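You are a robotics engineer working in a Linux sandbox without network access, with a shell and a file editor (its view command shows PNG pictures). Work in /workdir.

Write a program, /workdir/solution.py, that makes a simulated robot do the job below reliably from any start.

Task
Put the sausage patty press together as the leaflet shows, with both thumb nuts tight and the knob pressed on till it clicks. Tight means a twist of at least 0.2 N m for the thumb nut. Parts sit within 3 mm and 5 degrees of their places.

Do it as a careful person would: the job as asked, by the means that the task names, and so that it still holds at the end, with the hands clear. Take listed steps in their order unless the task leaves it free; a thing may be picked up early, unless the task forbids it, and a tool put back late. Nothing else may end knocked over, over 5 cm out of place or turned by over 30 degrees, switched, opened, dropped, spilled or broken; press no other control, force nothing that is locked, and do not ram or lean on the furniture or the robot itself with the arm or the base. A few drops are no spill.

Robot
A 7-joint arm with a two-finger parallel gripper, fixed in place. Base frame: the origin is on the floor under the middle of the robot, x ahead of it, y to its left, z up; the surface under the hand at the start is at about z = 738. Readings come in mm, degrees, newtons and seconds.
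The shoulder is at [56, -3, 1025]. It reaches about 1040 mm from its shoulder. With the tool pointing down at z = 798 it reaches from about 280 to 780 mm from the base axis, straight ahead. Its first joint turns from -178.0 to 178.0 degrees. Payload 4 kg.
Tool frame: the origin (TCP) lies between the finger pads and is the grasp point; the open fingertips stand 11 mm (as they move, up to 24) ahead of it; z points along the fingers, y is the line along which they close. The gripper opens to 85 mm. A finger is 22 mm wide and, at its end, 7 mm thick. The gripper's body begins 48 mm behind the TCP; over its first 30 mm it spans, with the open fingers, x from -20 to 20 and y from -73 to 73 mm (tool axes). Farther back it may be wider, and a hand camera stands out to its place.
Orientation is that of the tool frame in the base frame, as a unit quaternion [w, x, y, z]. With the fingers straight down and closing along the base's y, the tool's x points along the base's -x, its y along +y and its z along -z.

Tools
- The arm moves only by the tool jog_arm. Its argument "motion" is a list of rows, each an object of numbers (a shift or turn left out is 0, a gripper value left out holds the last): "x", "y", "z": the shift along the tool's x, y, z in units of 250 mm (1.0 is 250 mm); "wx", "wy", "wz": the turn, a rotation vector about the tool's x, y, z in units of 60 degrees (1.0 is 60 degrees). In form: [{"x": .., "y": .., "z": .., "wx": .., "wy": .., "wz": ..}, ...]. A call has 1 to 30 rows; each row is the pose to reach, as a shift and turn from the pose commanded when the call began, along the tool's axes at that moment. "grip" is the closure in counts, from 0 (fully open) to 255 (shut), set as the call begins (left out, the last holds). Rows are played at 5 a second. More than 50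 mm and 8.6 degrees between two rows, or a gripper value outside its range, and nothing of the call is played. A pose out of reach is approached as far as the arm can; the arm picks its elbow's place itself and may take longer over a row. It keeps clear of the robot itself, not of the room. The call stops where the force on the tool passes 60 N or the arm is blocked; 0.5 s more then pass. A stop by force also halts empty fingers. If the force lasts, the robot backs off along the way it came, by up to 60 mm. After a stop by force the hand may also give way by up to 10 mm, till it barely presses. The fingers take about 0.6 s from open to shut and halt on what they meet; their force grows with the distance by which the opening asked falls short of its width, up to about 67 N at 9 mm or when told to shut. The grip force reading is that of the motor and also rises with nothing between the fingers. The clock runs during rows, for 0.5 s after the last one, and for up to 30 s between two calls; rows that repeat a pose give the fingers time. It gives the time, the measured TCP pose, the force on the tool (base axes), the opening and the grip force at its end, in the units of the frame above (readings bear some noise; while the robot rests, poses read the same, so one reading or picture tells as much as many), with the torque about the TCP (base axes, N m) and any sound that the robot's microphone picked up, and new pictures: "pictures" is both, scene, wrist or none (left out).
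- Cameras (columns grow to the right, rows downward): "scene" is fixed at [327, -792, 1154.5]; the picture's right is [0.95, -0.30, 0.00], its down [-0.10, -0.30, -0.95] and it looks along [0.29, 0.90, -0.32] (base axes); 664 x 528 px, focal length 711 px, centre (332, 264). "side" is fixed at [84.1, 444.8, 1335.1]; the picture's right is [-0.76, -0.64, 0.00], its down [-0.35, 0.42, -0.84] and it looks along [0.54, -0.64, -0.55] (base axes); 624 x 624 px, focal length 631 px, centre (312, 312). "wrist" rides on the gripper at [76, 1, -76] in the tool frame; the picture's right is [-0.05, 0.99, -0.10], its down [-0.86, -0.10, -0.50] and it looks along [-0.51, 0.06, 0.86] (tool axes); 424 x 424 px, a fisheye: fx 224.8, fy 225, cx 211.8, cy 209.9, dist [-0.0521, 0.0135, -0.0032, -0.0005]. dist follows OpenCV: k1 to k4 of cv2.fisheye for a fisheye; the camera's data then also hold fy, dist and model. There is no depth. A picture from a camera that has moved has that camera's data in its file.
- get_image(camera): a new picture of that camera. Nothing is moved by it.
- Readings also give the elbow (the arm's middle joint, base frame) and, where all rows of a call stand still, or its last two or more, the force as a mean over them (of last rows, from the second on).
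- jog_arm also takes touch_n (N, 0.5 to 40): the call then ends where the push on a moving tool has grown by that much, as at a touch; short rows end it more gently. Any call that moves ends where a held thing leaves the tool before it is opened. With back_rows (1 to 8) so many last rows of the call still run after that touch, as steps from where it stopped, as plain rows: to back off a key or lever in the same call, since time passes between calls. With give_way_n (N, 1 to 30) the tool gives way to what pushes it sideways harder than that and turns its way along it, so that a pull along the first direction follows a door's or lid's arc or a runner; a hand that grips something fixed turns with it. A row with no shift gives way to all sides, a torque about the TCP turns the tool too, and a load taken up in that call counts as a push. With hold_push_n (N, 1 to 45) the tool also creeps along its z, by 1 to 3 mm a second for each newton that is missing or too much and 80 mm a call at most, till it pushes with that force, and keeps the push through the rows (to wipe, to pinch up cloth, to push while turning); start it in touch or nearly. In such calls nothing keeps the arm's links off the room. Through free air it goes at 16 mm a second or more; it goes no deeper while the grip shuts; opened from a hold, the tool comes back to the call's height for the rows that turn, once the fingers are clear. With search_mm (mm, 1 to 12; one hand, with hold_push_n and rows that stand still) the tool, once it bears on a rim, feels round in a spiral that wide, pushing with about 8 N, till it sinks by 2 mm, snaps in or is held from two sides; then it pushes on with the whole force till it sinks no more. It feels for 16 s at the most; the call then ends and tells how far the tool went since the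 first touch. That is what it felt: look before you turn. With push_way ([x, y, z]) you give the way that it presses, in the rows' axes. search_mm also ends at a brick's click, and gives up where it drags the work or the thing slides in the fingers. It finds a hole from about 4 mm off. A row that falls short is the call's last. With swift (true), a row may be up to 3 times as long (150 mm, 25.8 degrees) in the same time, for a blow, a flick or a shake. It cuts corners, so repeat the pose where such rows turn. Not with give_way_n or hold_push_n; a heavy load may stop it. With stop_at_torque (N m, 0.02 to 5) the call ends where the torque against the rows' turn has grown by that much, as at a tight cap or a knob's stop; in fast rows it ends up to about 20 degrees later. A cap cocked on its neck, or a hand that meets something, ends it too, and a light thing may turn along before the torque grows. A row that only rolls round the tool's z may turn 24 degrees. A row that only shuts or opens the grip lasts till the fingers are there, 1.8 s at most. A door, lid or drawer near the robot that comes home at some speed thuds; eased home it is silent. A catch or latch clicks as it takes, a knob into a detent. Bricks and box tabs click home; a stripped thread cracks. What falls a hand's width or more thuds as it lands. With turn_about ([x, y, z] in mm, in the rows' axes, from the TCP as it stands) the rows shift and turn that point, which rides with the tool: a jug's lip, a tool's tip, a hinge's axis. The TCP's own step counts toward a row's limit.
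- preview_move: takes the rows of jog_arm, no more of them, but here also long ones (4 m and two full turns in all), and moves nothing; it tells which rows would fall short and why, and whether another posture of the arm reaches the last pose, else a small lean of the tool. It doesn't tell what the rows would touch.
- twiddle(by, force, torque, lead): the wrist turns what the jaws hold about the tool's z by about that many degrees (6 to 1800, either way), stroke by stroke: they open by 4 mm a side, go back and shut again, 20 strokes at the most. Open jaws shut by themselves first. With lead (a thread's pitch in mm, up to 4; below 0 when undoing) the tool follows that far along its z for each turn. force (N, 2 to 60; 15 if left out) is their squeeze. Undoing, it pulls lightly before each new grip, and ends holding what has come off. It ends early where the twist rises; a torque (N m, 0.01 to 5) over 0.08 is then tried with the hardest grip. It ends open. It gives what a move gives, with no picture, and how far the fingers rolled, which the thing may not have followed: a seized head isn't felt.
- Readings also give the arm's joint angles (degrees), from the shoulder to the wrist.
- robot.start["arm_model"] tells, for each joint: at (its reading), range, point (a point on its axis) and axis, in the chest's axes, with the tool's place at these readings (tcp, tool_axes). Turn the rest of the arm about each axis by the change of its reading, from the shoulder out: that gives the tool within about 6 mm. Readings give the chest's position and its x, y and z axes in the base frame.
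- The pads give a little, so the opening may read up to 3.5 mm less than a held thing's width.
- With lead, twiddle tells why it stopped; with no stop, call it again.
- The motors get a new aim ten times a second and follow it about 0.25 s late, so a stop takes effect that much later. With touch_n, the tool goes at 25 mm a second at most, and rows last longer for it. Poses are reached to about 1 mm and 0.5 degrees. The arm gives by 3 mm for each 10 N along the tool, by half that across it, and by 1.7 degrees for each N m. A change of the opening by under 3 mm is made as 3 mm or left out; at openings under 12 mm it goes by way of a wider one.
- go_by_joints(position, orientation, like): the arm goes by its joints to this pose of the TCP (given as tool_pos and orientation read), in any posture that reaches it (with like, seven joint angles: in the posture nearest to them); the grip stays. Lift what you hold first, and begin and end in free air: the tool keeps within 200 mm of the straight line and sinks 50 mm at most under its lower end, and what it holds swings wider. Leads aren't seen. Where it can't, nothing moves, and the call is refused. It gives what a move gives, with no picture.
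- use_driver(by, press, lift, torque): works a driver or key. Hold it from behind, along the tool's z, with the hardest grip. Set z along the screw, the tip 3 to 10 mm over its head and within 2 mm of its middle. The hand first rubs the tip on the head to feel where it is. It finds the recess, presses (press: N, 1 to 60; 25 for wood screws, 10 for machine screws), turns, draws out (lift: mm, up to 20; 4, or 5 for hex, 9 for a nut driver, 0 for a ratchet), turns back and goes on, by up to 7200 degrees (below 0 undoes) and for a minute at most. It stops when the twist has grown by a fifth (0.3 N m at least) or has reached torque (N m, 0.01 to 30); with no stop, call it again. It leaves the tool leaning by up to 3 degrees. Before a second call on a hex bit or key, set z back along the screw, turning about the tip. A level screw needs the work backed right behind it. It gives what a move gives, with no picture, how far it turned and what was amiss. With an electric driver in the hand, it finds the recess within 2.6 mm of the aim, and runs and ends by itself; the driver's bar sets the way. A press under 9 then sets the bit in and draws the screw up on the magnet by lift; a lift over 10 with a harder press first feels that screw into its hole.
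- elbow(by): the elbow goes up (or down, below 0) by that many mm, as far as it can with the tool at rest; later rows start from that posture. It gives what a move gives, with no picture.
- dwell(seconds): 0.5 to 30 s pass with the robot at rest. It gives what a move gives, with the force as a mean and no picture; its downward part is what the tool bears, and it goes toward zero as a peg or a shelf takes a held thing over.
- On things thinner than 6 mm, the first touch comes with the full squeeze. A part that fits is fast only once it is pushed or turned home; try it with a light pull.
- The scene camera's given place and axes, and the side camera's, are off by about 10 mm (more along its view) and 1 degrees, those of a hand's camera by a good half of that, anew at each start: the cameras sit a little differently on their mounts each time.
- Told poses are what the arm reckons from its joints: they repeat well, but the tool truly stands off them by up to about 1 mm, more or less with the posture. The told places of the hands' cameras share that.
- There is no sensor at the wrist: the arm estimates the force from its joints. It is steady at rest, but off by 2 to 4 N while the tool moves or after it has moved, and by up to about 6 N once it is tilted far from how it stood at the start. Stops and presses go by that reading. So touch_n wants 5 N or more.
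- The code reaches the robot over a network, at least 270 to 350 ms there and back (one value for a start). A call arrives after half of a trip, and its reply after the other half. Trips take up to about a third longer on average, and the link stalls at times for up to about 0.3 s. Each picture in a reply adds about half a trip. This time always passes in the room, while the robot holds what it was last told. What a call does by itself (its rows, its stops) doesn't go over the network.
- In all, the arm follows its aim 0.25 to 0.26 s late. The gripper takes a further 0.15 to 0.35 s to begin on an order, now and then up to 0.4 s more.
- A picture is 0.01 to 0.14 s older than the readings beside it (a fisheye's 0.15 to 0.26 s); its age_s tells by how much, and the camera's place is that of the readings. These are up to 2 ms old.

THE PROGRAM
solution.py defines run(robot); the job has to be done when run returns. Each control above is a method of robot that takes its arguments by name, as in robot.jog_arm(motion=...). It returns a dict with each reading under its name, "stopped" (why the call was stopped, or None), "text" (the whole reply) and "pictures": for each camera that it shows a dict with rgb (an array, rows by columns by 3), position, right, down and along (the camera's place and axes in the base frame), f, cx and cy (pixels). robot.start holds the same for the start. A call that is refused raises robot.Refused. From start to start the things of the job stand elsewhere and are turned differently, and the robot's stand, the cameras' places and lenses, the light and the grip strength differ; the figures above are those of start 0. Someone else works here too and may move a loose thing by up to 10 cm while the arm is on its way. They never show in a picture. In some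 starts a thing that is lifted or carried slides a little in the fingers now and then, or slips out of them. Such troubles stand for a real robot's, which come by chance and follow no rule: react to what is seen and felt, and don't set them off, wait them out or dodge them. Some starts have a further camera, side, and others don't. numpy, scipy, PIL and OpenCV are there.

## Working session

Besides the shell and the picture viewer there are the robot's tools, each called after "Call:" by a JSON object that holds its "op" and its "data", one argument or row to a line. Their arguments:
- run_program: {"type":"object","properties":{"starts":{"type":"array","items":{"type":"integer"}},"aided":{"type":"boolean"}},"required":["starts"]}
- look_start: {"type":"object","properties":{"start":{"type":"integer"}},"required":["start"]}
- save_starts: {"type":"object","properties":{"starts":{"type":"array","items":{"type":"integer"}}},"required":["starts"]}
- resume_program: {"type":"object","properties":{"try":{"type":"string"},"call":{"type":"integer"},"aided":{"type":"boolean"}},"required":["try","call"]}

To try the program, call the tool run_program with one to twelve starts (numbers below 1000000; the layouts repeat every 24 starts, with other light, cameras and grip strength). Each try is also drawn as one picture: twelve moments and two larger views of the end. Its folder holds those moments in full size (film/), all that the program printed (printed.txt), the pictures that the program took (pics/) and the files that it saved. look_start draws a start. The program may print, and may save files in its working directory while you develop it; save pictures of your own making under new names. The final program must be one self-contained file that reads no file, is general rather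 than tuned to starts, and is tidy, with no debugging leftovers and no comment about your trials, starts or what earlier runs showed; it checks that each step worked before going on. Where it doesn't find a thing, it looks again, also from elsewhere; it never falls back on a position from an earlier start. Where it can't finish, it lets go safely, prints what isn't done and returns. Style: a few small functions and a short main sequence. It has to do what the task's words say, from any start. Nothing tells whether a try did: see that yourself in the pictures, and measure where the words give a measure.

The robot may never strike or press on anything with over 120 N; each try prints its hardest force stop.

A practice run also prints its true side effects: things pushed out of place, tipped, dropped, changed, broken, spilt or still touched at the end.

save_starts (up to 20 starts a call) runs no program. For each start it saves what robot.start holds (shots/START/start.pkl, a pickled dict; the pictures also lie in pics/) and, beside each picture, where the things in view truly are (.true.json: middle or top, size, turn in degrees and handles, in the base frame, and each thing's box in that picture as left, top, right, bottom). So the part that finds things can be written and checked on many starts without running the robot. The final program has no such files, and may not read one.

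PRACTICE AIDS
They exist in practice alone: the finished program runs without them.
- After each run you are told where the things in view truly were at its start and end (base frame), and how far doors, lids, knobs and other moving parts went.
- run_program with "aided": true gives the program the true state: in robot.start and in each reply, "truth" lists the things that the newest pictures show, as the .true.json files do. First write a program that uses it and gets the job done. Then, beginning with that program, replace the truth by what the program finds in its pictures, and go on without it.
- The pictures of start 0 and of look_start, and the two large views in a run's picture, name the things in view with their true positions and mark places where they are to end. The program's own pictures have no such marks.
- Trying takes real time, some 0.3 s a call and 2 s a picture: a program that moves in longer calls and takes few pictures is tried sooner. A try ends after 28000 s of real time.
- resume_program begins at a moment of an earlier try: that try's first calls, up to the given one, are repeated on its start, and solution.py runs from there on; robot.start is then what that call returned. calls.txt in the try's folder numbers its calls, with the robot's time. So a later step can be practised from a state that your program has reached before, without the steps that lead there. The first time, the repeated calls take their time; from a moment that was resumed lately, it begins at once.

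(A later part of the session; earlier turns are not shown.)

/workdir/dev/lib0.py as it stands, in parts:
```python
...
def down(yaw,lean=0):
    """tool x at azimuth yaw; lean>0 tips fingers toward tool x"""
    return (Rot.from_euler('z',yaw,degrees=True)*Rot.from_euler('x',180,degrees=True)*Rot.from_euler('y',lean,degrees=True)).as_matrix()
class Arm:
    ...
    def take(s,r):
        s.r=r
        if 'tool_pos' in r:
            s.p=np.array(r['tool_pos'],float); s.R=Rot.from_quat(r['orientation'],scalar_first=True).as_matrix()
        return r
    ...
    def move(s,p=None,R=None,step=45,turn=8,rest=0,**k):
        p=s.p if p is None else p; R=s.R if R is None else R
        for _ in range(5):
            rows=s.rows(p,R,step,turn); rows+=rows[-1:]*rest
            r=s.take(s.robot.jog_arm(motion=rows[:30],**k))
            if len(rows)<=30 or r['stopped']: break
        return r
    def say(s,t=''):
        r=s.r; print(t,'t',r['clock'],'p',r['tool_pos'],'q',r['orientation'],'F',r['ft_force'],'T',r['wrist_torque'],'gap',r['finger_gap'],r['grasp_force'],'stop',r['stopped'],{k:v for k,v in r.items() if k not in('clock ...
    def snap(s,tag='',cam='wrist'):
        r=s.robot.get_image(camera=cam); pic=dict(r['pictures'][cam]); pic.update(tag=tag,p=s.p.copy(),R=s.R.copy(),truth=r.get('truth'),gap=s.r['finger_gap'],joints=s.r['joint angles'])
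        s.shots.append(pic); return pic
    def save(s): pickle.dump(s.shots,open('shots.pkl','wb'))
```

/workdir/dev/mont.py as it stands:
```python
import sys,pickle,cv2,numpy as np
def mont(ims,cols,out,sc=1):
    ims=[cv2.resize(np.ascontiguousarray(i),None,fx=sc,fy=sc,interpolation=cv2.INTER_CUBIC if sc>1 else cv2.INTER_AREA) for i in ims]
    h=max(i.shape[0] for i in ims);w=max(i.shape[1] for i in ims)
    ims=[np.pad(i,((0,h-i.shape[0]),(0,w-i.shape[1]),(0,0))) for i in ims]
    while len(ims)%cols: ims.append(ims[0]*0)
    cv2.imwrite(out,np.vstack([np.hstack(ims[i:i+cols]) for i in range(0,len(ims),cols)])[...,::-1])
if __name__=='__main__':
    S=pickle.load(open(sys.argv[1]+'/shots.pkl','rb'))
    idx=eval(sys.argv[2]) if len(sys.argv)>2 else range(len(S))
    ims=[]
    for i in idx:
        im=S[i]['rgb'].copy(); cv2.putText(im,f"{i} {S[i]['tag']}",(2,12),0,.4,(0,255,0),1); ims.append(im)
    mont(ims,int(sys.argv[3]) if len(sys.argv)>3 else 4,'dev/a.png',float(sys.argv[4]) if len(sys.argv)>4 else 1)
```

Call:
{"op": "run_program", "data": {
  "starts": [0],
  "aided": true
}}

```text
start 0: the program ran to its end; ended at 63 s after 40 calls; force stops 0; side effects: none; picture: runs/005_start0/film.png
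truly, at the start (base frame, mm): press base middle [533.0, 10.0, 790.0], turned -160.0 degrees; grooved disc middle [713.0, 87.0, 745.0], turned 108.0 degrees; patty ring middle [731.0, -54.0, 755.0], turned -10.0 degrees; plunger middle [526.0, 171.0, 790.0], turned 13.0 degrees; cross bar middle [695.0, -231.0, 745.0], turned 3.0 degrees; thumb nut middle [431.0, -124.0, 746.0], turned -105.0 degrees; thumb nut middle [565.0, -123.0, 746.0], turned -166.0 degrees; press knob middle [632.0, -111.0, 755.0], turned -117.0 degrees; sausage patty middle [579.0, -387.0, 748.0], turned -137.0 degrees; biscuit bottom middle [602.0, -460.0, 749.0], turned -162.0 degrees
truly, at the end (base frame, mm): press base middle [533.0, 10.0, 790.0], turned -160.0 degrees; grooved disc middle [713.0, 87.0, 745.0], turned 108.0 degrees; patty ring middle [731.0, -54.0, 755.0], turned -10.0 degrees; plunger middle [526.0, 171.0, 790.0], turned 13.0 degrees; cross bar middle [695.0, -231.0, 745.0], turned 3.0 degrees; thumb nut middle [431.0, -124.0, 746.0], turned -105.0 degrees; thumb nut middle [565.0, -123.0, 746.0], turned -166.0 degrees; press knob middle [632.0, -111.0, 755.0], turned -117.0 degrees; sausage patty middle [723.0, -340.0, 748.0], turned 3.0 degrees; sausage patty middle [651.0, -364.0, 748.0], turned -67.0 degrees; leaflet middle [917.0, -57.0, 865.0], turned -92.0 degrees; sausage patty middle [579.0, -387.0, 748.0], turned -137.0 degrees; small sheet pan middle [663.0, -400.0, 742.0], turned -72.0 degrees; biscuit bottom middle [747.0, -414.0, 749.0], turned -22.0 degrees; biscuit bottom middle [675.0, -437.0, 749.0], turned -92.0 degrees; biscuit bottom middle [602.0, -460.0, 749.0], turned -162.0 degrees
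]
 t 9.7 p [620.8, -149.4, 979.7] q [-0.001, 0.976, 0.001, 0.216] F [-0.8, 1.0, 0.9] T [-0.01, -0.02, -0.17] gap 85.1 0.0 stop None {'mean force': [-0.45, 0.43, 0.18], "joints allow a turn about the tool's z of": [240.0, -210.0]}
[-20.6, 24.9, -1.7, 92.8, -11.8, 39.1, 26.9]
 t 12.9 p [619.2, 150.6, 980.2] q [-0.001, 0.976, 0.001, 0.216] F [-0.5, 1.1, 1.7] T [-0.18, 0.14, -0.09] gap 85.1 0.1 stop None {'mean force': [-0.4, 1.44, 2.11], "joints allow a turn about the tool's z of": [210.0, -240.0]}
[25.0, 24.6, 8.5, 93.3, 6.2, 38.5, -22.0]
press base t 20.4 p [532.8, 10.0, 866.1] q [0.003, 0.708, 0.707, 0.001] F [-0.4, 1.4, 0.3] T [-0.2, -0.01, 0.07] gap 85.1 0.1 stop None {'mean force': [-0.51, 1.21, -0.43], "joints allow a turn about the tool's z of": [320.0, -140.0]}
[-15.8, 36.2, -26.4, 96.1, 19.8, 52.1, 71.5]
grooved disc t 26.9 p [713.3, 86.9, 775.5] q [-0.002, 0.706, 0.708, 0.002] F [-0.9, 1.2, 0.0] T [-0.08, -0.06, 0.06] gap 85.1 0.0 stop None {'mean force': [-0.92, 1.0, -0.37], "joints allow a turn about the tool's z of": [280.0, -110.0]}
[-0.8, 64.7, -22.3, 51.8, 21.6, 66.7, 72.3]
patty ring t 34.9 p [731.0, -55.6, 797.3] q [0.0, 0.708, 0.706, 0.001] F [-0.5, 0.5, 0.6] T [-0.1, -0.07, -0.03] gap 85.1 0.0 stop None {'mean force': [-0.61, -0.02, -0.26], "joints allow a turn about the tool's z of": [280.0, -100.0]}
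[-11.8, 65.4, -21.6, 45.5, 20.5, 71.8, 85.8]
plunger t 41.5 p [526.5, 170.6, 865.9] q [-0.003, 0.706, 0.708, 0.0] F [-1.5, -0.5, 0.4] T [0.08, -0.09, 0.03] gap 85.1 0.1 stop None {'mean force': [-0.89, -0.41, -0.33], "joints allow a turn about the tool's z of": [290.0, -150.0]}
[4.1, 38.9, -25.6, 90.6, 19.0, 55.0, 54.3]
cross bar t 48.8 p [695.3, -231.1, 777.5] q [0.001, 0.71, 0.705, 0.001] F [0.1, 1.8, -0.3] T [-0.28, 0.01, -0.02] gap 85.1 0.1 stop None {'mean force': [0.1, 1.41, -1.11], "joints allow a turn about the tool's z of": [300.0, -80.0]}
[-27.1, 67.1, -21.6, 45.5, 21.0, 70.0, 100.6]
thumb nut t 55.9 p [430.3, -124.1, 779.4] q [0.001, 0.706, 0.708, -0.001] F [0.5, -0.7, 0.7] T [0.08, 0.08, 0.01] gap 85.1 0.1 stop None {'mean force': [0.36, -0.89, -0.44], "joints allow a turn about the tool's z of": [350.0, -130.0]}
[-33.3, 37.7, -20.7, 116.3, 25.8, 30.3, 84.1]
press knob t 62.8 p [632.0, -110.8, 797.4] q [0.0, 0.707, 0.707, 0.0] F [0.8, 0.4, 0.3] T [-0.02, 0.13, -0.01] gap 85.1 0.0 stop None {'mean force': [0.83, 0.51, -0.2], "joints allow a turn about the tool's z of": [310.0, -110.0]}
[-22.9, 53.6, -23.4, 73.9, 22.4, 56.9, 85.8]
```

```bash
cd /workdir; d=$(ls -d runs/*|tail -1); cut -c1-200 $d/printed.txt; python3 dev/mont.py $d
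```

```text
 t 7.4 p [479.7, -0.1, 1050.1] q [0.001, 1.0, -0.003, 0.0] F [-1.4, -0.2, 1.6] T [0.03, -0.37, 0.04] gap 85.1 0.0 stop None {}
[-0.6, 15.7, -0.7, 87.3, 0.3, 77.1, -0.4]
 t 9.7 p [620.8, -149.4, 979.7] q [-0.001, 0.976, 0.001, 0.216] F [-0.8, 1.0, 0.9] T [-0.01, -0.02, -0.17] gap 85.1 0.0 stop None {'mean force': [-0.45, 0.43, 0.18], "joints allow a turn about the too
[-20.6, 24.9, -1.7, 92.8, -11.8, 39.1, 26.9]
 t 12.9 p [619.2, 150.6, 980.2] q [-0.001, 0.976, 0.001, 0.216] F [-0.5, 1.1, 1.7] T [-0.18, 0.14, -0.09] gap 85.1 0.1 stop None {'mean force': [-0.4, 1.44, 2.11], "joints allow a turn about the tool'
[25.0, 24.6, 8.5, 93.3, 6.2, 38.5, -22.0]
press base t 20.4 p [532.8, 10.0, 866.1] q [0.003, 0.708, 0.707, 0.001] F [-0.4, 1.4, 0.3] T [-0.2, -0.01, 0.07] gap 85.1 0.1 stop None {'mean force': [-0.51, 1.21, -0.43], "joints allow a turn about 
[-15.8, 36.2, -26.4, 96.1, 19.8, 52.1, 71.5]
grooved disc t 26.9 p [713.3, 86.9, 775.5] q [-0.002, 0.706, 0.708, 0.002] F [-0.9, 1.2, 0.0] T [-0.08, -0.06, 0.06] gap 85.1 0.0 stop None {'mean force': [-0.92, 1.0, -0.37], "joints allow a turn abo
[-0.8, 64.7, -22.3, 51.8, 21.6, 66.7, 72.3]
patty ring t 34.9 p [731.0, -55.6, 797.3] q [0.0, 0.708, 0.706, 0.001] F [-0.5, 0.5, 0.6] T [-0.1, -0.07, -0.03] gap 85.1 0.0 stop None {'mean force': [-0.61, -0.02, -0.26], "joints allow a turn about
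[-11.8, 65.4, -21.6, 45.5, 20.5, 71.8, 85.8]
plunger t 41.5 p [526.5, 170.6, 865.9] q [-0.003, 0.706, 0.708, 0.0] F [-1.5, -0.5, 0.4] T [0.08, -0.09, 0.03] gap 85.1 0.1 stop None {'mean force': [-0.89, -0.41, -0.33], "joints allow a turn about t
[4.1, 38.9, -25.6, 90.6, 19.0, 55.0, 54.3]
cross bar t 48.8 p [695.3, -231.1, 777.5] q [0.001, 0.71, 0.705, 0.001] F [0.1, 1.8, -0.3] T [-0.28, 0.01, -0.02] gap 85.1 0.1 stop None {'mean force': [0.1, 1.41, -1.11], "joints allow a turn about t
[-27.1, 67.1, -21.6, 45.5, 21.0, 70.0, 100.6]
thumb nut t 55.9 p [430.3, -124.1, 779.4] q [0.001, 0.706, 0.708, -0.001] F [0.5, -0.7, 0.7] T [0.08, 0.08, 0.01] gap 85.1 0.1 stop None {'mean force': [0.36, -0.89, -0.44], "joints allow a turn about
[-33.3, 37.7, -20.7, 116.3, 25.8, 30.3, 84.1]
press knob t 62.8 p [632.0, -110.8, 797.4] q [0.0, 0.707, 0.707, 0.0] F [0.8, 0.4, 0.3] T [-0.02, 0.13, -0.01] gap 85.1 0.0 stop None {'mean force': [0.83, 0.51, -0.2], "joints allow a turn about the 
[-22.9, 53.6, -23.4, 73.9, 22.4, 56.9, 85.8]
```

View /workdir/dev/a.png

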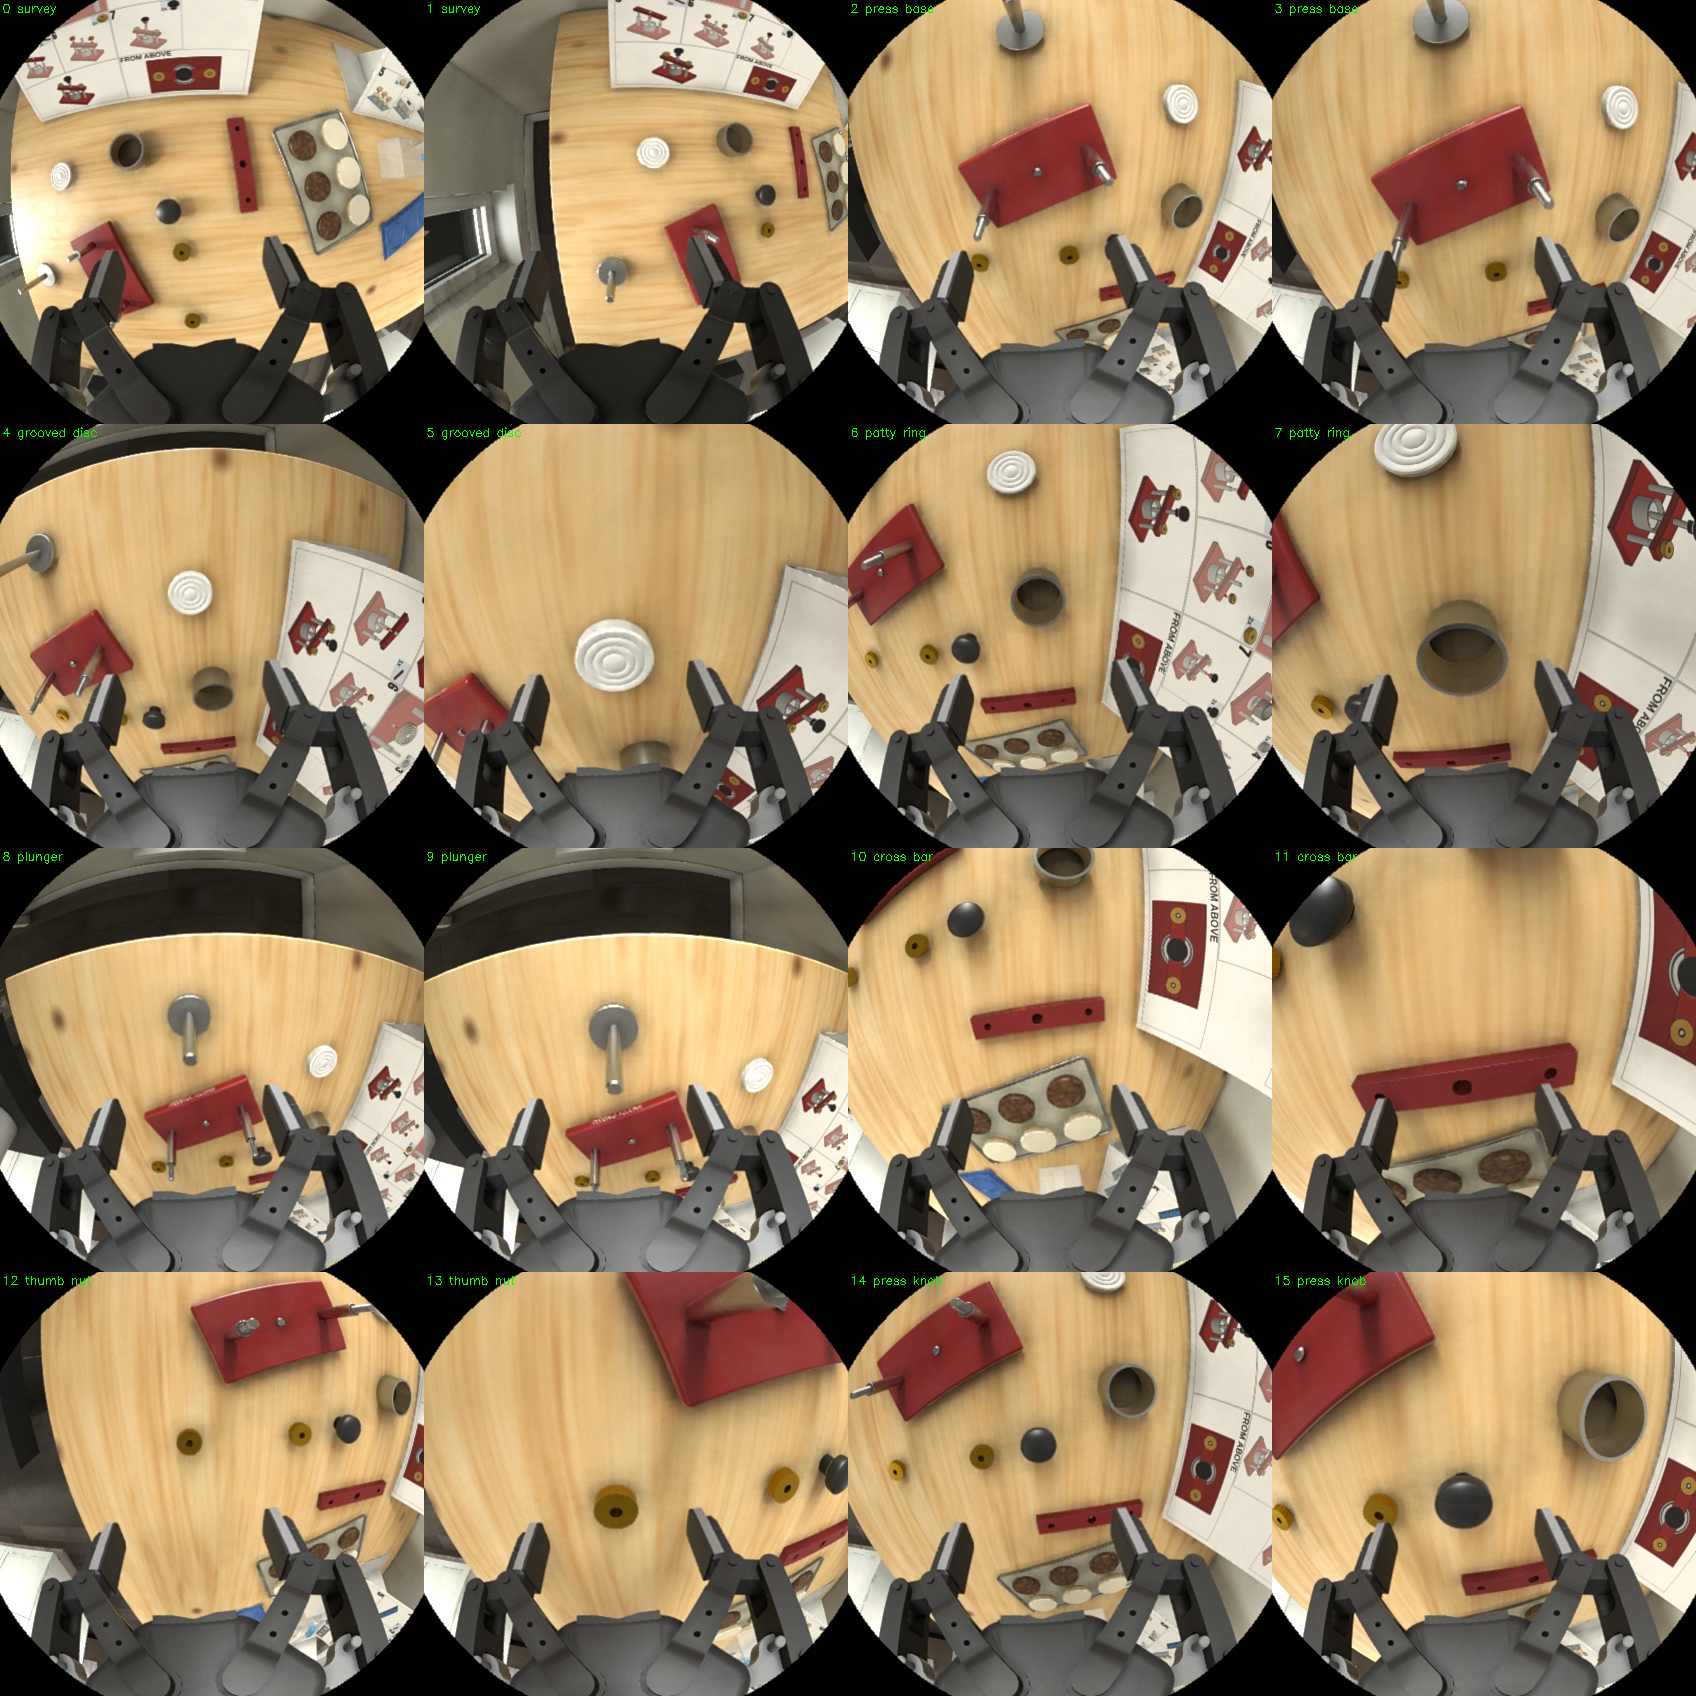

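```bash
cd /workdir; python3 - <<'E'
import sys; sys.path.insert(0,'dev')
from mont import *
S=pickle.load(open('runs/005_start0/shots.pkl','rb'))
def c(i,x,y,w=110): return S[i]['rgb'][y-w//2:y+w//2,x-w//2:x+w//2]
ims=[c(3,240,175),c(5,190,232),c(7,190,225),c(9,190,200),c(11,235,230),c(13,190,235),c(15,150,232),c(11,55,65)]
d=pickle.load(open('shots/22/start.pkl','rb'))['pictures']['scene']['rgb']
ims+=[d[310:420,225:335],d[335:445,290:400],d[210:320,305:415],d[280:390,180:290]]
mont(ims,4,'dev/a.png',4)
E
```

```text
(no output)
```

View /workdir/dev/a.png

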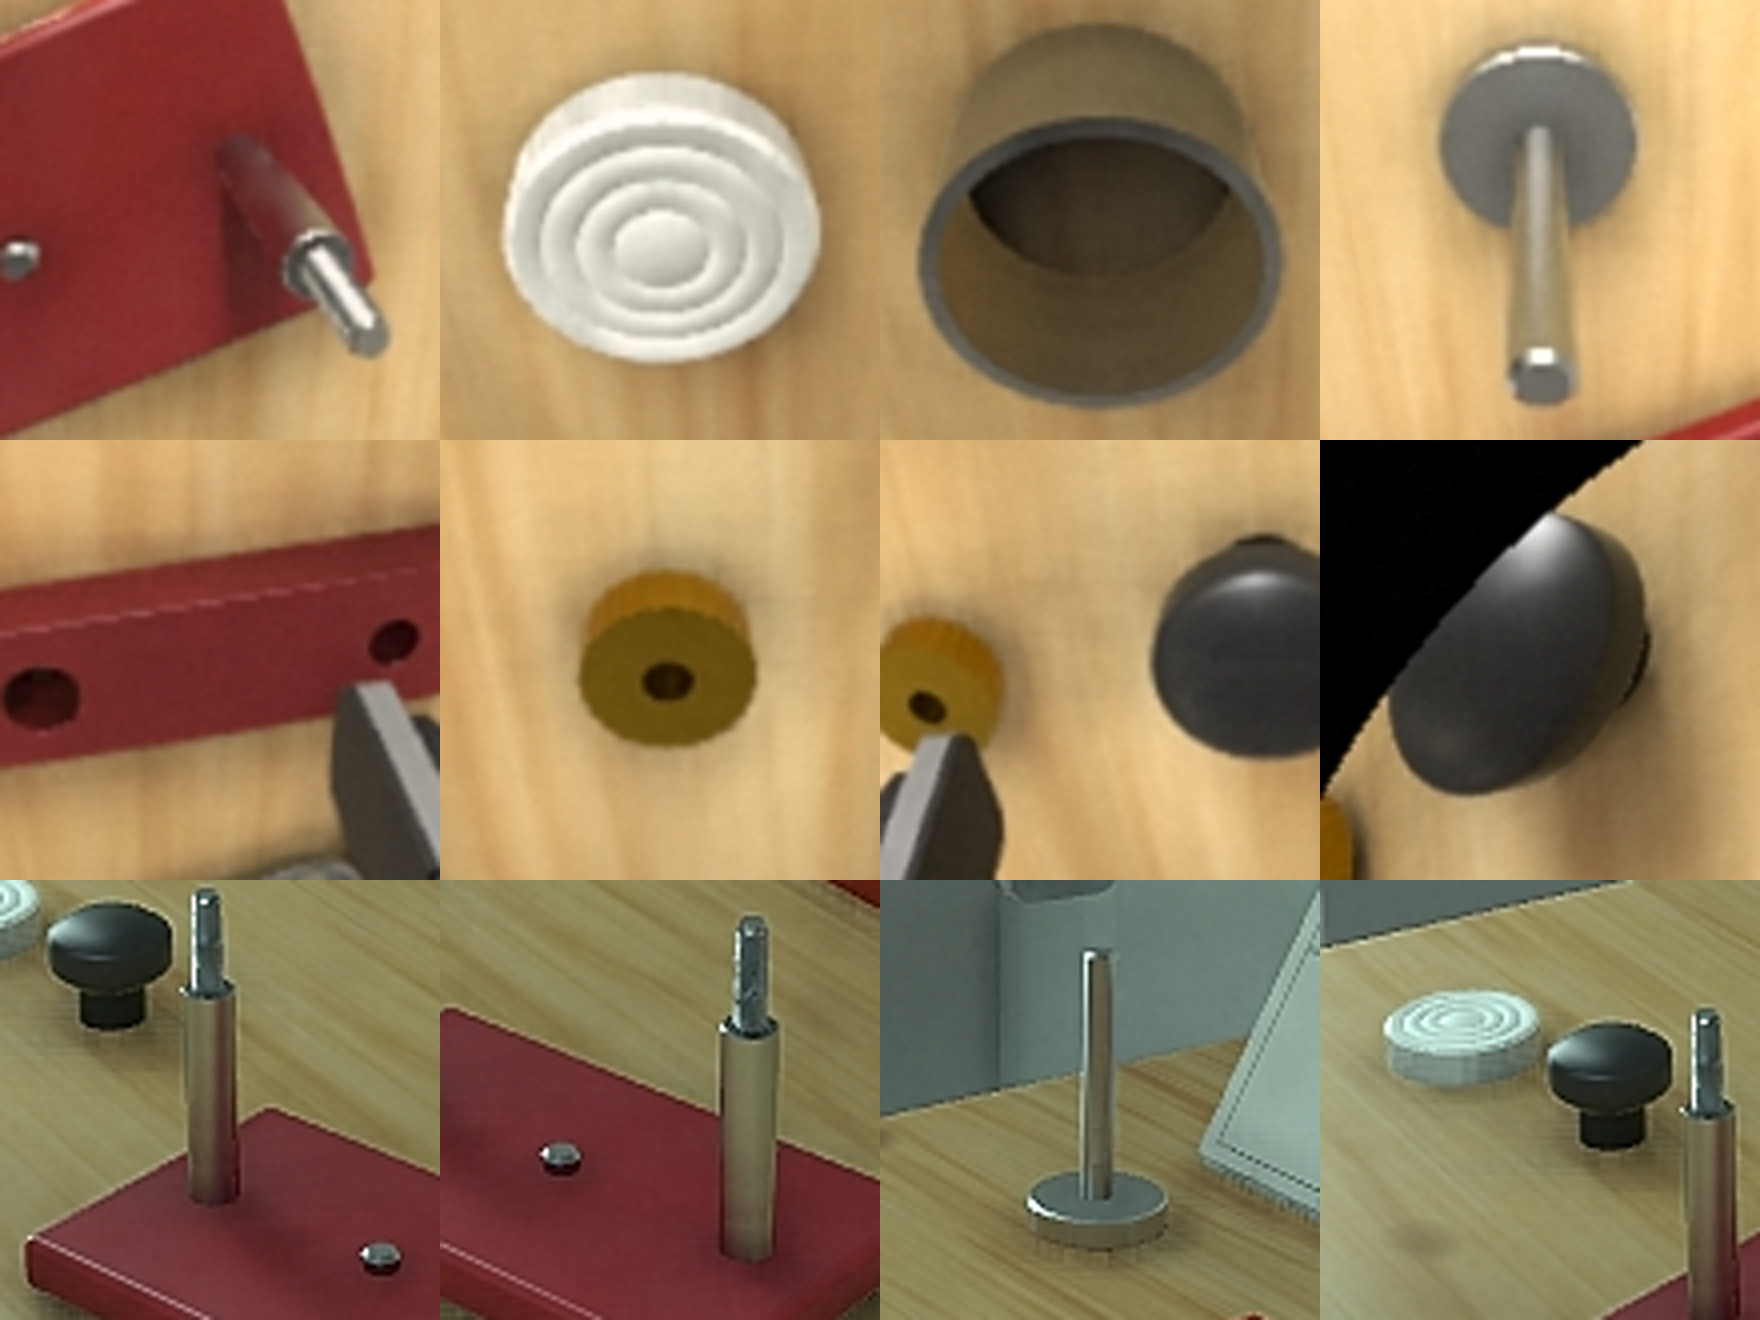

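```bash
cd /workdir; cat >> dev/lib0.py <<'E'
import builtins
def print(*a,**k):
    with open('log.txt','a') as f: builtins.print(*a,file=f,**k)
def tip(g): return 11-43.1+np.sqrt(57.15**2-(g/2-5)**2)-0.7*(85-g)/85
def cnt(g): return int(np.clip(round((85-g)*3),0,255))
def grip(a,g):
    return a.take(a.robot.jog_arm(motion=[{}],grip=cnt(g)))
def truth(pic,n): return [(t['centre'],t['yaw'],t['tilt'],t['foot_top_z']) for t in pic['truth'] if t['name']==n]
E
sed -i "s/'chest axes','arm_model')/'chest axes','arm_model',\"joints allow a turn about the tool's z of\")/" dev/lib0.py
cat dev/lib0.py > solution.py; cat >> solution.py <<'E'
def run(robot):
    a=Arm(robot)
    T={}
    for t in robot.start['truth']: T.setdefault(t['name'],[]).append(t)
    q=Rot.from_matrix(down(0)).as_quat(scalar_first=True)
    a.take(robot.go_by_joints(position=[480,0,1050],orientation=q.tolist(),like=[0,20,0,85,0,75,0]))
    B=T['press base'][0]; s=B['size'][0]/170; z0=B['foot_top_z'][0]+.4; b=np.array(B['centre'][:2]); by=(B['yaw']+90)%180-90
    a.move([450,-250,900]); a.move([450,-250,z0+35])
    for c in (0,60,100,160,220,255):
        a.take(robot.jog_arm(motion=[{}],grip=c)); a.say(f'cnt {c}')
        a.move([450,-250,z0],step=2,touch_n=6); a.say('touch'); a.move([450,-250,z0+35])
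    grip(a,85)
    def pick(t,w,ztip,yaw):
        c=t['centre']; z=z0+ztip+tip(w)
        a.move([*a.p[:2],z0+170]); a.move([c[0],c[1],z0+170],down(yaw)); a.move([c[0],c[1],z],down(yaw));a.move([c[0],c[1],z],down(yaw)); a.say('at')
        grip(a,w-6); a.say('grip '+t['name']); print(truth(a.snap('grip'),t['name']))
        a.move([*a.p[:2],z+160]); print(truth(a.snap('up'),t['name'])); a.say('up')
        return z
    def put(n,xy,z,h,yaw,w):
        a.move([*xy,a.p[2]],down(yaw)); a.move([*xy,z+h+4],down(yaw));a.move([*xy,z+h+4],down(yaw)); a.say('over'); print(truth(a.snap('over'),n))
        a.move([*xy,z-3],down(yaw),step=3,touch_n=7); a.say(f'down to {z:.1f}')
        if a.p[2]>z+2:
            a.take(robot.jog_arm(motion=[{}]*10,hold_push_n=8,search_mm=4)); a.say('search')
            a.move([*a.p[:2],z-3],step=3,touch_n=7); a.say(f'down to {z:.1f}')
        grip(a,w+12); a.say('open'); a.move([*a.p[:2],z0+180]); p=a.snap('put'); print(truth(p,n),truth(p,'press base')); grip(a,85)
    z=pick(T['grooved disc'][0],52*s,2.5,0); put('grooved disc',b,z+16*s,6,by-45,52*s)
    z=pick(T['patty ring'][0],60*s,14,0); put('patty ring',b,z+16*s,13,by-45,60*s)
    z=pick(T['plunger'][0],10*s,70,0); put('plunger',b,z+29*s,23,by-45,10*s)
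    t=T['cross bar'][0]; z=pick(t,28*s,2,(t['yaw']+90)%180-90); put('cross bar',b,z+80*s,57,by,28*s)
    a.snap('s','scene');a.snap('s','side')
    a.save()
E
```

```text
(no output)
```

Call:
{"op": "run_program", "data": {
  "starts": [0],
  "aided": true
}}

```text
start 0: the program ran to its end; ended at 197 s after 98 calls; force stops 0; side effects: none; picture: runs/006_start0/film.png
truly, at the start (base frame, mm): press base middle [533.0, 10.0, 790.0], turned -160.0 degrees; grooved disc middle [713.0, 87.0, 745.0], turned 108.0 degrees; patty ring middle [731.0, -54.0, 755.0], turned -10.0 degrees; plunger middle [526.0, 171.0, 790.0], turned 13.0 degrees; cross bar middle [695.0, -231.0, 745.0], turned 3.0 degrees; thumb nut middle [431.0, -124.0, 746.0], turned -105.0 degrees; thumb nut middle [565.0, -123.0, 746.0], turned -166.0 degrees; press knob middle [632.0, -111.0, 755.0], turned -117.0 degrees; sausage patty middle [579.0, -387.0, 748.0], turned -137.0 degrees; biscuit bottom middle [602.0, -460.0, 749.0], turned -162.0 degrees
truly, at the end (base frame, mm): press base middle [535.0, 6.0, 790.0], turned -161.0 degrees; patty ring middle [536.0, 6.0, 773.0], turned -28.0 degrees; plunger middle [535.0, 7.0, 819.0], turned 3.0 degrees; cross bar middle [695.0, -249.0, 745.0], turned -5.0 degrees; thumb nut middle [431.0, -124.0, 746.0], turned -105.0 degrees; thumb nut middle [565.0, -123.0, 746.0], turned -166.0 degrees; press knob middle [632.0, -111.0, 755.0], turned -117.0 degrees; leaflet middle [917.0, -57.0, 865.0], turned -92.0 degrees; sausage patty middle [651.0, -364.0, 748.0], turned -67.0 degrees; sausage patty middle [723.0, -340.0, 748.0], turned 3.0 degrees; sausage patty middle [579.0, -387.0, 748.0], turned -137.0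 degrees
```

```bash
cd /workdir; d=$(ls -d runs/*|tail -1); sed -E 's/ q \[[^]]*\]//; s/ T \[[^]]*\]//' $d/log.txt | cut -c1-330; python3 dev/mont.py $d "range(16)" 4 0.8
```

```text
cnt 0 t 12.3 p [449.9, -250.0, 773.9] F [-1.3, 0.8, 0.5] gap 85.1 0.0 stop None {'mean force': [-1.24, 0.81, 0.57]}
touch t 16.3 p [450.4, -249.8, 749.1] F [-0.2, -0.5, 2.0] gap 85.1 0.1 stop stopped in row 15: the force on the tool changed by as much as was asked; the commanded pose now lies on the row's line, as far along as the tool got {'stopped in row 15': "the force on the tool changed by as much as was asked; the commanded pose now lie
cnt 60 t 19.2 p [449.7, -250.3, 773.3] F [-0.9, -1.4, 0.7] gap 65.3 0.1 stop None {'mean force': [-0.98, -1.26, 0.7]}
touch t 22.8 p [449.7, -250.2, 755.8] F [-1.1, 0.4, 0.1] gap 65.3 0.3 stop stopped in row 13: the force on the tool changed by as much as was asked; the commanded pose now lies on the row's line, as far along as the tool got {'stopped in row 13': "the force on the tool changed by as much as was asked; the commanded pose now lies
cnt 100 t 25.3 p [450.1, -250.2, 774.0] F [-1.0, -1.5, -0.3] gap 52.0 0.0 stop None {'mean force': [-0.97, -1.53, -0.31]}
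touch t 28.0 p [449.8, -250.0, 759.1] F [-0.3, 1.1, 2.2] gap 52.5 0.3 stop stopped in row 9: the force on the tool changed by as much as was asked; the commanded pose now lies on the row's line, as far along as the tool got {'stopped in row 9': "the force on the tool changed by as much as was asked; the commanded pose now lies o
cnt 160 t 30.5 p [449.6, -249.8, 773.1] F [-0.7, 0.3, 0.2] gap 32.0 0.1 stop None {'mean force': [-0.93, -0.04, 0.16]}
touch t 33.1 p [449.9, -249.9, 761.7] F [0.8, 0.5, 1.9] gap 32.0 0.0 stop stopped in row 9: the force on the tool changed by as much as was asked; the commanded pose now lies on the row's line, as far along as the tool got {'stopped in row 9': "the force on the tool changed by as much as was asked; the commanded pose now lies on
cnt 220 t 35.6 p [450.2, -249.8, 773.6] F [1.4, 0.8, 0.3] gap 11.2 0.0 stop None {'mean force': [1.43, 0.77, 0.29]}
touch t 38.0 p [450.3, -249.7, 762.6] F [-0.8, 0.6, 2.3] gap 11.2 0.1 stop stopped in row 8: the force on the tool changed by as much as was asked; the commanded pose now lies on the row's line, as far along as the tool got {'stopped in row 8': "the force on the tool changed by as much as was asked; the commanded pose now lies o
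cnt 255 t 40.5 p [450.0, -250.4, 773.8] F [-1.4, 0.9, 0.0] gap 0.0 49.6 stop None {'mean force': [-1.36, 0.87, 0.03]}
touch t 43.0 p [449.5, -250.5, 762.4] F [-0.7, -0.7, 1.2] gap 0.0 49.9 stop stopped in row 8: the force on the tool changed by as much as was asked; the commanded pose now lies on the row's line, as far along as the tool got {'stopped in row 8': "the force on the tool changed by as much as was asked; the commanded pose now lies 
at t 53.4 p [714.1, 88.0, 762.6] F [-0.8, 0.7, 0.8] gap 85.1 0.1 stop None {}
grip grooved disc t 55.5 p [713.9, 87.8, 762.4] F [-1.2, 0.3, 0.5] gap 49.9 35.3 stop None {'mean force': [-1.03, 0.52, 0.68]}
[([713.0, 87.0, 745.0], 108.0, 0, [738.0, 751.0])]
[([713.0, 86.0, 905.0], 108.0, 0, [898.0, 911.0])]
up t 57.7 p [712.8, 86.5, 921.3] F [-0.7, -1.2, -0.2] gap 49.9 35.4 stop None {}
over t 64.1 p [532.7, 10.1, 787.8] F [0.3, -0.7, 0.5] gap 49.9 35.1 stop None {}
[([532.0, 10.0, 770.0], 82.0, 0, [764.0, 777.0])]
down to 777.4 t 66.7 p [533.4, 9.8, 779.7] F [-0.3, 0.7, -0.4] gap 49.9 35.1 stop stopped in row 5: the force on the tool changed by as much as was asked; the commanded pose now lies on the row's line, as far along as the tool got {'stopped in row 5': "the force on the tool changed by as much as was asked; the commanded pose now
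search t 84.2 p [536.3, 6.7, 777.1] F [2.7, 3.5, 2.2] gap 49.6 34.5 stop None {'mean force': [-0.02, 0.05, 8.4], 'the tool went since the first touch': [2.9, -3.3, -2.5]}
down to 777.4 t 85.6 p [535.5, 5.6, 776.7] F [1.6, 0.2, 0.2] gap 49.6 32.6 stop stopped in row 1: the force on the tool changed by as much as was asked; the commanded pose now lies on the row's line, as far along as the tool got {'stopped in row 1': "the force on the tool changed by as much as was asked; the commanded pose now l
open t 87.1 p [534.2, 4.7, 777.0] F [0.7, 1.0, -0.3] gap 61.6 0.0 stop None {'mean force': [1.32, 0.78, -0.24]}
[([535.0, 5.0, 762.0], 80.0, 0, [755.0, 768.0])] [([535.0, 6.0, 790.0], -161.0, 0, [738.0, 841.0])]
at t 98.2 p [731.2, -53.6, 773.0] F [-1.1, 0.4, -0.1] gap 85.1 0.1 stop None {}
grip patty ring t 99.9 p [731.0, -53.7, 772.8] F [-0.4, -0.3, 0.5] gap 56.8 31.2 stop None {'mean force': [-0.67, -0.09, 0.23]}
[([731.0, -54.0, 756.0], -10.0, 0, [738.0, 773.0])]
[([731.0, -55.0, 915.0], -10.0, 0, [898.0, 932.0])]
up t 102.2 p [730.6, -55.0, 931.2] F [0.3, -0.7, -2.8] gap 56.8 31.5 stop None {}
over t 107.3 p [532.9, 10.7, 804.5] F [1.0, 0.2, 0.4] gap 56.8 30.9 stop None {}
[([532.0, 10.0, 787.0], -35.0, 0, [770.0, 804.0])]
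down to 787.4 t 109.5 p [533.6, 10.4, 802.4] F [-0.5, -0.1, 0.8] gap 56.8 31.4 stop stopped in row 4: the force on the tool changed by as much as was asked; the commanded pose now lies on the row's line, as far along as the tool got {'stopped in row 4': "the force on the tool changed by as much as was asked; the commanded pose n
search t 116.7 p [534.9, 6.2, 789.7] F [-1.6, 1.1, 0.9] gap 56.8 31.4 stop stopped in row 10: it sank and bears again, or is held from two sides; the commanded pose is now the measured one {'mean force': [-1.16, 0.01, 6.93], 'the tool went since the first touch': [1.4, -4.5, -12.4], 'stopped in row 10': 'it sank and bears again,
down to 787.4 t 118.3 p [535.6, 6.0, 789.9] F [-2.5, 0.5, 0.7] gap 56.8 31.0 stop stopped in row 2: the force on the tool changed by as much as was asked; the commanded pose now lies on the row's line, as far along as the tool got {'stopped in row 2': "the force on the tool changed by as much as was asked; the commanded pose now
open t 119.7 p [535.7, 6.0, 789.9] F [-2.3, 0.6, 0.8] gap 70.1 0.1 stop None {'mean force': [-2.26, 0.63, 0.8]}
[([535.0, 6.0, 773.0], -35.0, 0, [755.0, 790.0])] [([535.0, 6.0, 790.0], -161.0, 0, [738.0, 841.0])]
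at t 131.2 p [525.9, 171.7, 833.2] F [-0.1, -0.5, 0.4] gap 85.1 0.1 stop None {}
grip plunger t 133.1 p [525.9, 171.6, 833.3] F [-0.7, -0.9, 1.1] gap 11.2 49.1 stop None {'mean force': [-0.19, -0.59, 0.35]}
[([526.0, 171.0, 790.0], 13.0, 0, [738.0, 842.0])]
[([526.0, 170.0, 948.0], 13.0, 0, [896.0, 1000.0])]
up t 136.0 p [525.7, 170.9, 991.3] F [0.2, 0.3, -0.6] gap 11.2 40.3 stop None {}
over t 141.4 p [533.0, 11.2, 887.9] F [0.1, -0.5, -0.4] gap 11.2 40.4 stop None {}
[([533.0, 11.0, 845.0], -13.0, 0, [793.0, 897.0])]
down to 860.5 t 143.6 p [533.7, 10.1, 884.8] F [0.9, -1.2, 0.8] gap 11.2 40.2 stop stopped in row 4: the force on the tool changed by as much as was asked; the commanded pose now lies on the row's line, as far along as the tool got {'stopped in row 4': "the force on the tool changed by as much as was asked; the commanded pose no
search t 161.1 p [536.1, 6.6, 883.7] F [-2.1, -2.5, 8.4] gap 11.2 40.3 stop None {'mean force': [-0.91, -1.39, 7.4], 'the tool went since the first touch': [2.4, -3.4, -1.1]}
down to 860.5 t 162.6 p [536.2, 6.8, 883.6] F [1.0, -1.9, 2.1] gap 11.2 40.4 stop stopped in row 3: the force on the tool changed by as much as was asked; the commanded pose now lies on the row's line, as far along as the tool got {'stopped in row 3': "the force on the tool changed by as much as was asked; the commanded pose now
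open t 164.0 p [535.1, 7.0, 883.6] F [0.8, -1.2, 1.1] gap 21.6 0.1 stop None {'mean force': [1.07, -1.54, 1.11]}
[([535.0, 7.0, 819.0], 3.0, 0, [768.0, 871.0])] [([535.0, 6.0, 790.0], -161.0, 0, [738.0, 841.0])]
at t 175.2 p [694.8, -231.9, 764.7] F [-1.1, 0.6, 0.6] gap 84.8 0.1 stop None {}
grip cross bar t 177.1 p [694.8, -231.6, 764.2] F [-1.9, 1.5, 1.3] gap 26.9 40.3 stop None {'mean force': [-1.26, 0.7, 0.92]}
[([695.0, -232.0, 745.0], 3.0, 0, [738.0, 752.0])]
[([695.0, -249.0, 745.0], -5.0, 0, [738.0, 752.0])]
up t 179.2 p [695.0, -231.0, 904.1] F [-1.7, -1.1, 0.7] gap 20.8 0.0 stop stopped in row 4: the held thing left the tool; the commanded pose is now the measured one {'stopped in row 4': 'the held thing left the tool; the commanded pose is now the measured one'}
over t 184.4 p [533.8, 10.1, 901.7] F [0.3, -1.8, 0.3] gap 20.8 0.1 stop None {}
[([695.0, -249.0, 745.0], -5.0, 0, [738.0, 752.0])]
down to 840.6 t 190.2 p [532.3, 9.6, 837.2] F [-0.6, 0.7, 0.9] gap 20.8 0.1 stop None {}
open t 191.7 p [532.6, 9.7, 837.6] F [-0.6, -0.2, 1.4] gap 38.7 0.1 stop None {'mean force': [-0.7, -0.14, 1.25]}
[([695.0, -249.0, 745.0], -5.0, 0, [738.0, 752.0])] [([535.0, 6.0, 790.0], -161.0, 0, [738.0, 841.0])]
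```

View /workdir/dev/a.png

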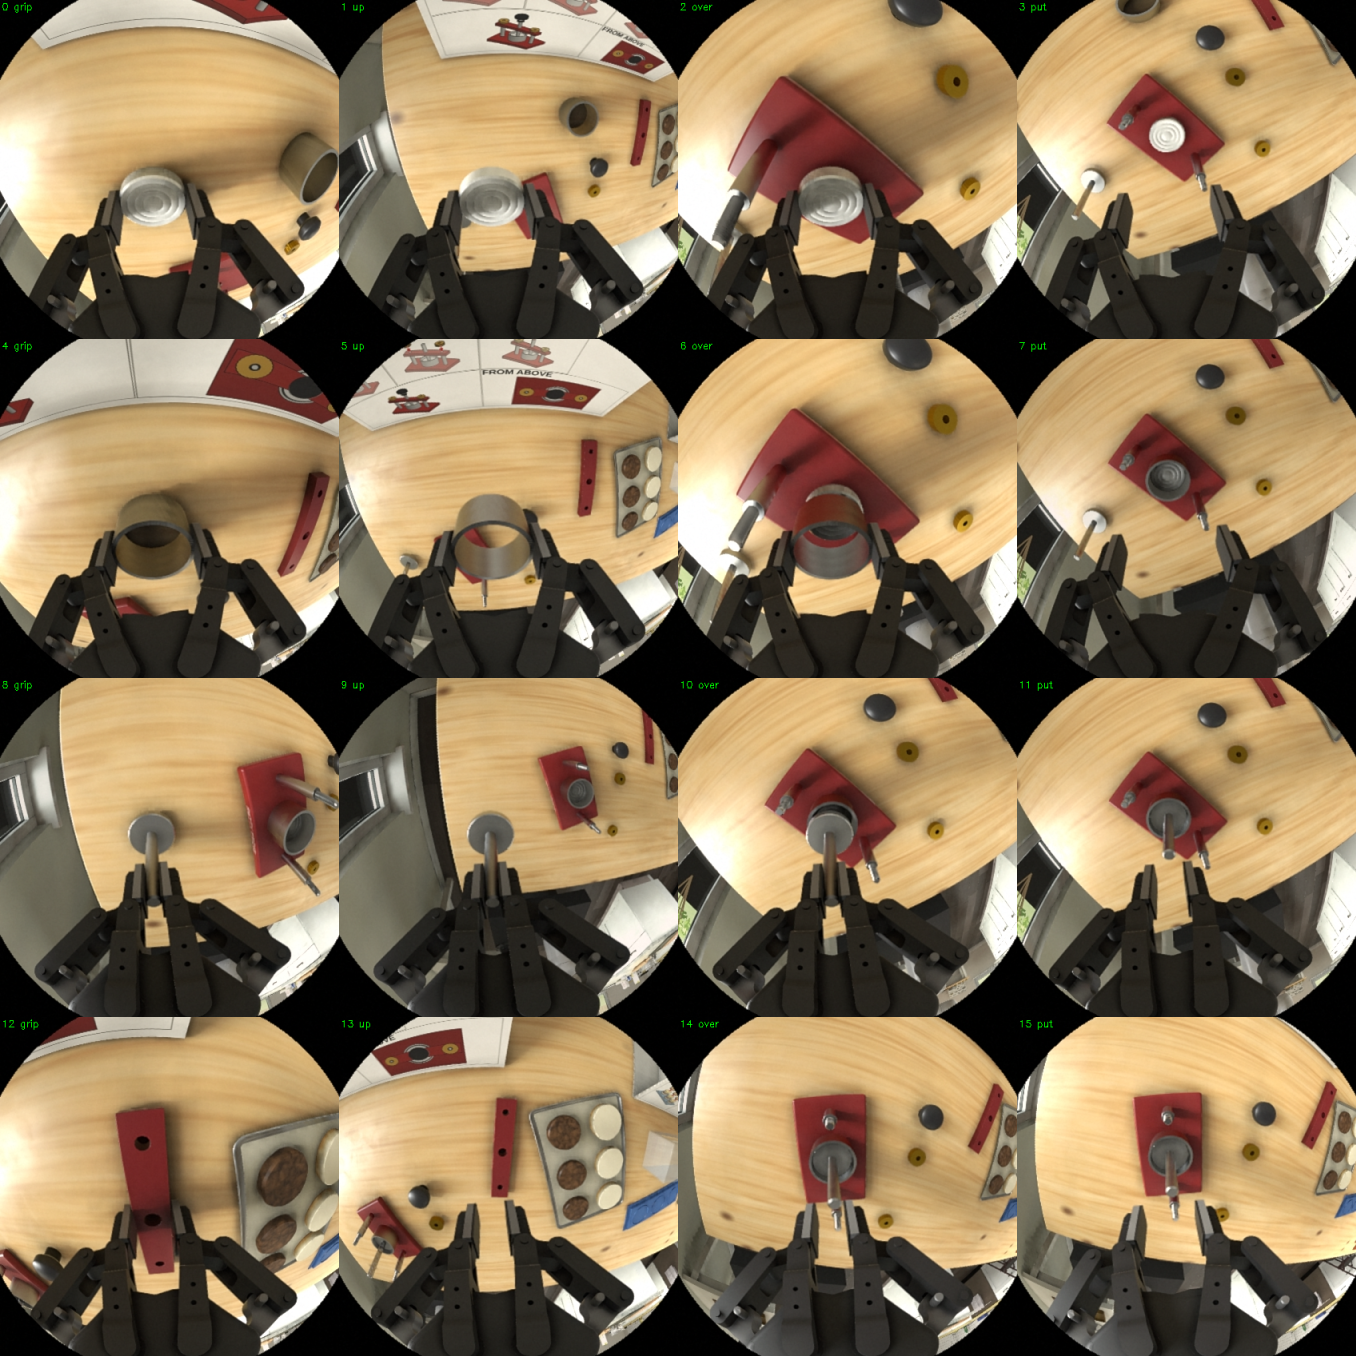

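```bash
cd /workdir; python3 - <<'E'
s=open('dev/lib0.py').read()
s=s.replace("'q',r['orientation'],","").replace("'stop',r['stopped'],","'stop',str(r['stopped']).split(';')[0][:90],").replace("for k,v in r.items() if k not in","for k,v in r.items() if not k.startswith('stopped') and k not in")
open('dev/lib0.py','w').write(s)
E
cat dev/lib0.py > solution.py; cat >> solution.py <<'E'
def run(robot):
    a=Arm(robot)
    def TT():
        T={}
        for t in a.snap('s','side')['truth']: T.setdefault(t['name'],[]).append(t)
        return T
    T=TT()
    B=T['press base'][0]; s=B['size'][0]/170; z0=B['foot_top_z'][0]+.4; b=np.array(B['centre'][:2]); by=(B['yaw']+90)%180-90
    def pick(t,w,ztip,yaw):
        c=t['centre']; z=z0+ztip+tip(w)
        a.move([*a.p[:2],z0+170]); a.move([c[0],c[1],z0+170],down(yaw),grip=cnt(w+20)); a.move([c[0],c[1],z],down(yaw),rest=2)
        grip(a,0); a.say('grip '+t['name']); print(truth(a.snap('grip'),t['name']))
        a.move([*a.p[:2],z+160]); print(truth(a.snap('up'),t['name'])); a.say('up')
        return z
    def put(n,xy,z,h,yaw,w):
        a.move([*xy,a.p[2]],down(yaw),rest=2); a.move([*xy,z+h+4],down(yaw),rest=2);a.say('over');a.move([*xy,z+h+4],down(yaw),rest=2); a.say('over'); print(truth(a.snap('over'),n))
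        a.move([*xy,z-3],down(yaw),step=3,touch_n=7); a.say(f'down to {z:.1f}'); print(truth(a.snap('down'),n))
    def leave(n,w):
        grip(a,w+12); a.move([*a.p[:2],z0+200]); p=a.snap('put'); print(truth(p,n),truth(p,'press base'))
    t=T['cross bar'][0]; z=pick(t,28*s,2,(t['yaw']+90)%180-90); put('cross bar',b,z+80*s,57,by,28*s); leave('cross bar',28)
    u=np.array([np.cos(np.radians(by)),np.sin(np.radians(by))])
    z=pick(T['thumb nut'][0],30*s,3,0); put('thumb nut',b+60*s*u,z+100*s,8,by,30*s)
    a.take(robot.twiddle(by=720,force=15,torque=0.25,lead=1.5)); a.say('twiddle'); print(a.r['text']); p=a.snap('tw'); print(truth(p,'thumb nut'),truth(p,'press base'))
    a.take(robot.twiddle(by=1800,force=15,torque=0.25,lead=1.5)); a.say('twiddle');p=a.snap('tw'); print(truth(p,'thumb nut'),truth(p,'press base'))
    a.snap('s','scene');a.snap('s','side')
    a.save()
E
```

```text
(no output)
```

Call:
{"op": "resume_program", "data": {
  "try": "runs/006_start0",
  "call": 96,
  "aided": true
}}

```text
start 0: the program ran to its end; ended at 357 s after 36 calls; force stops 0; side effects: the hand isn't clear of press nut0; picture: runs/007_start0/film.png
truly, at the start (base frame, mm): press base middle [533.0, 10.0, 790.0], turned -160.0 degrees; grooved disc middle [713.0, 87.0, 745.0], turned 108.0 degrees; patty ring middle [731.0, -54.0, 755.0], turned -10.0 degrees; plunger middle [526.0, 171.0, 790.0], turned 13.0 degrees; cross bar middle [695.0, -231.0, 745.0], turned 3.0 degrees; thumb nut middle [431.0, -124.0, 746.0], turned -105.0 degrees; thumb nut middle [565.0, -123.0, 746.0], turned -166.0 degrees; press knob middle [632.0, -111.0, 755.0], turned -117.0 degrees; sausage patty middle [579.0, -387.0, 748.0], turned -137.0 degrees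; biscuit bottom middle [602.0, -460.0, 749.0], turned -162.0 degrees
truly, at the end (base frame, mm): press base middle [535.0, 5.0, 790.0], turned -162.0 degrees; patty ring middle [536.0, 5.0, 773.0], turned -29.0 degrees; plunger middle [536.0, 6.0, 819.0], turned 2.0 degrees; cross bar middle [535.0, 5.0, 821.0], turned 18.0 degrees; thumb nut middle [590.0, 23.0, 838.0], turned -117.0 degrees; thumb nut middle [565.0, -123.0, 746.0], turned -166.0 degrees; press knob middle [632.0, -111.0, 755.0], turned -117.0 degrees; leaflet middle [917.0, -57.0, 865.0], turned -92.0 degrees; sausage patty middle [723.0, -340.0, 748.0], turned 3.0 degrees; sausage patty middle [651.0, -364.0, 748.0], turned -67.0 degrees; sausage patty middle [579.0, -387.0, 748.0], turned -137.0 degrees; small sheet pan middle [663.0, -400.0, 742.0], turned -72.0 degrees
```

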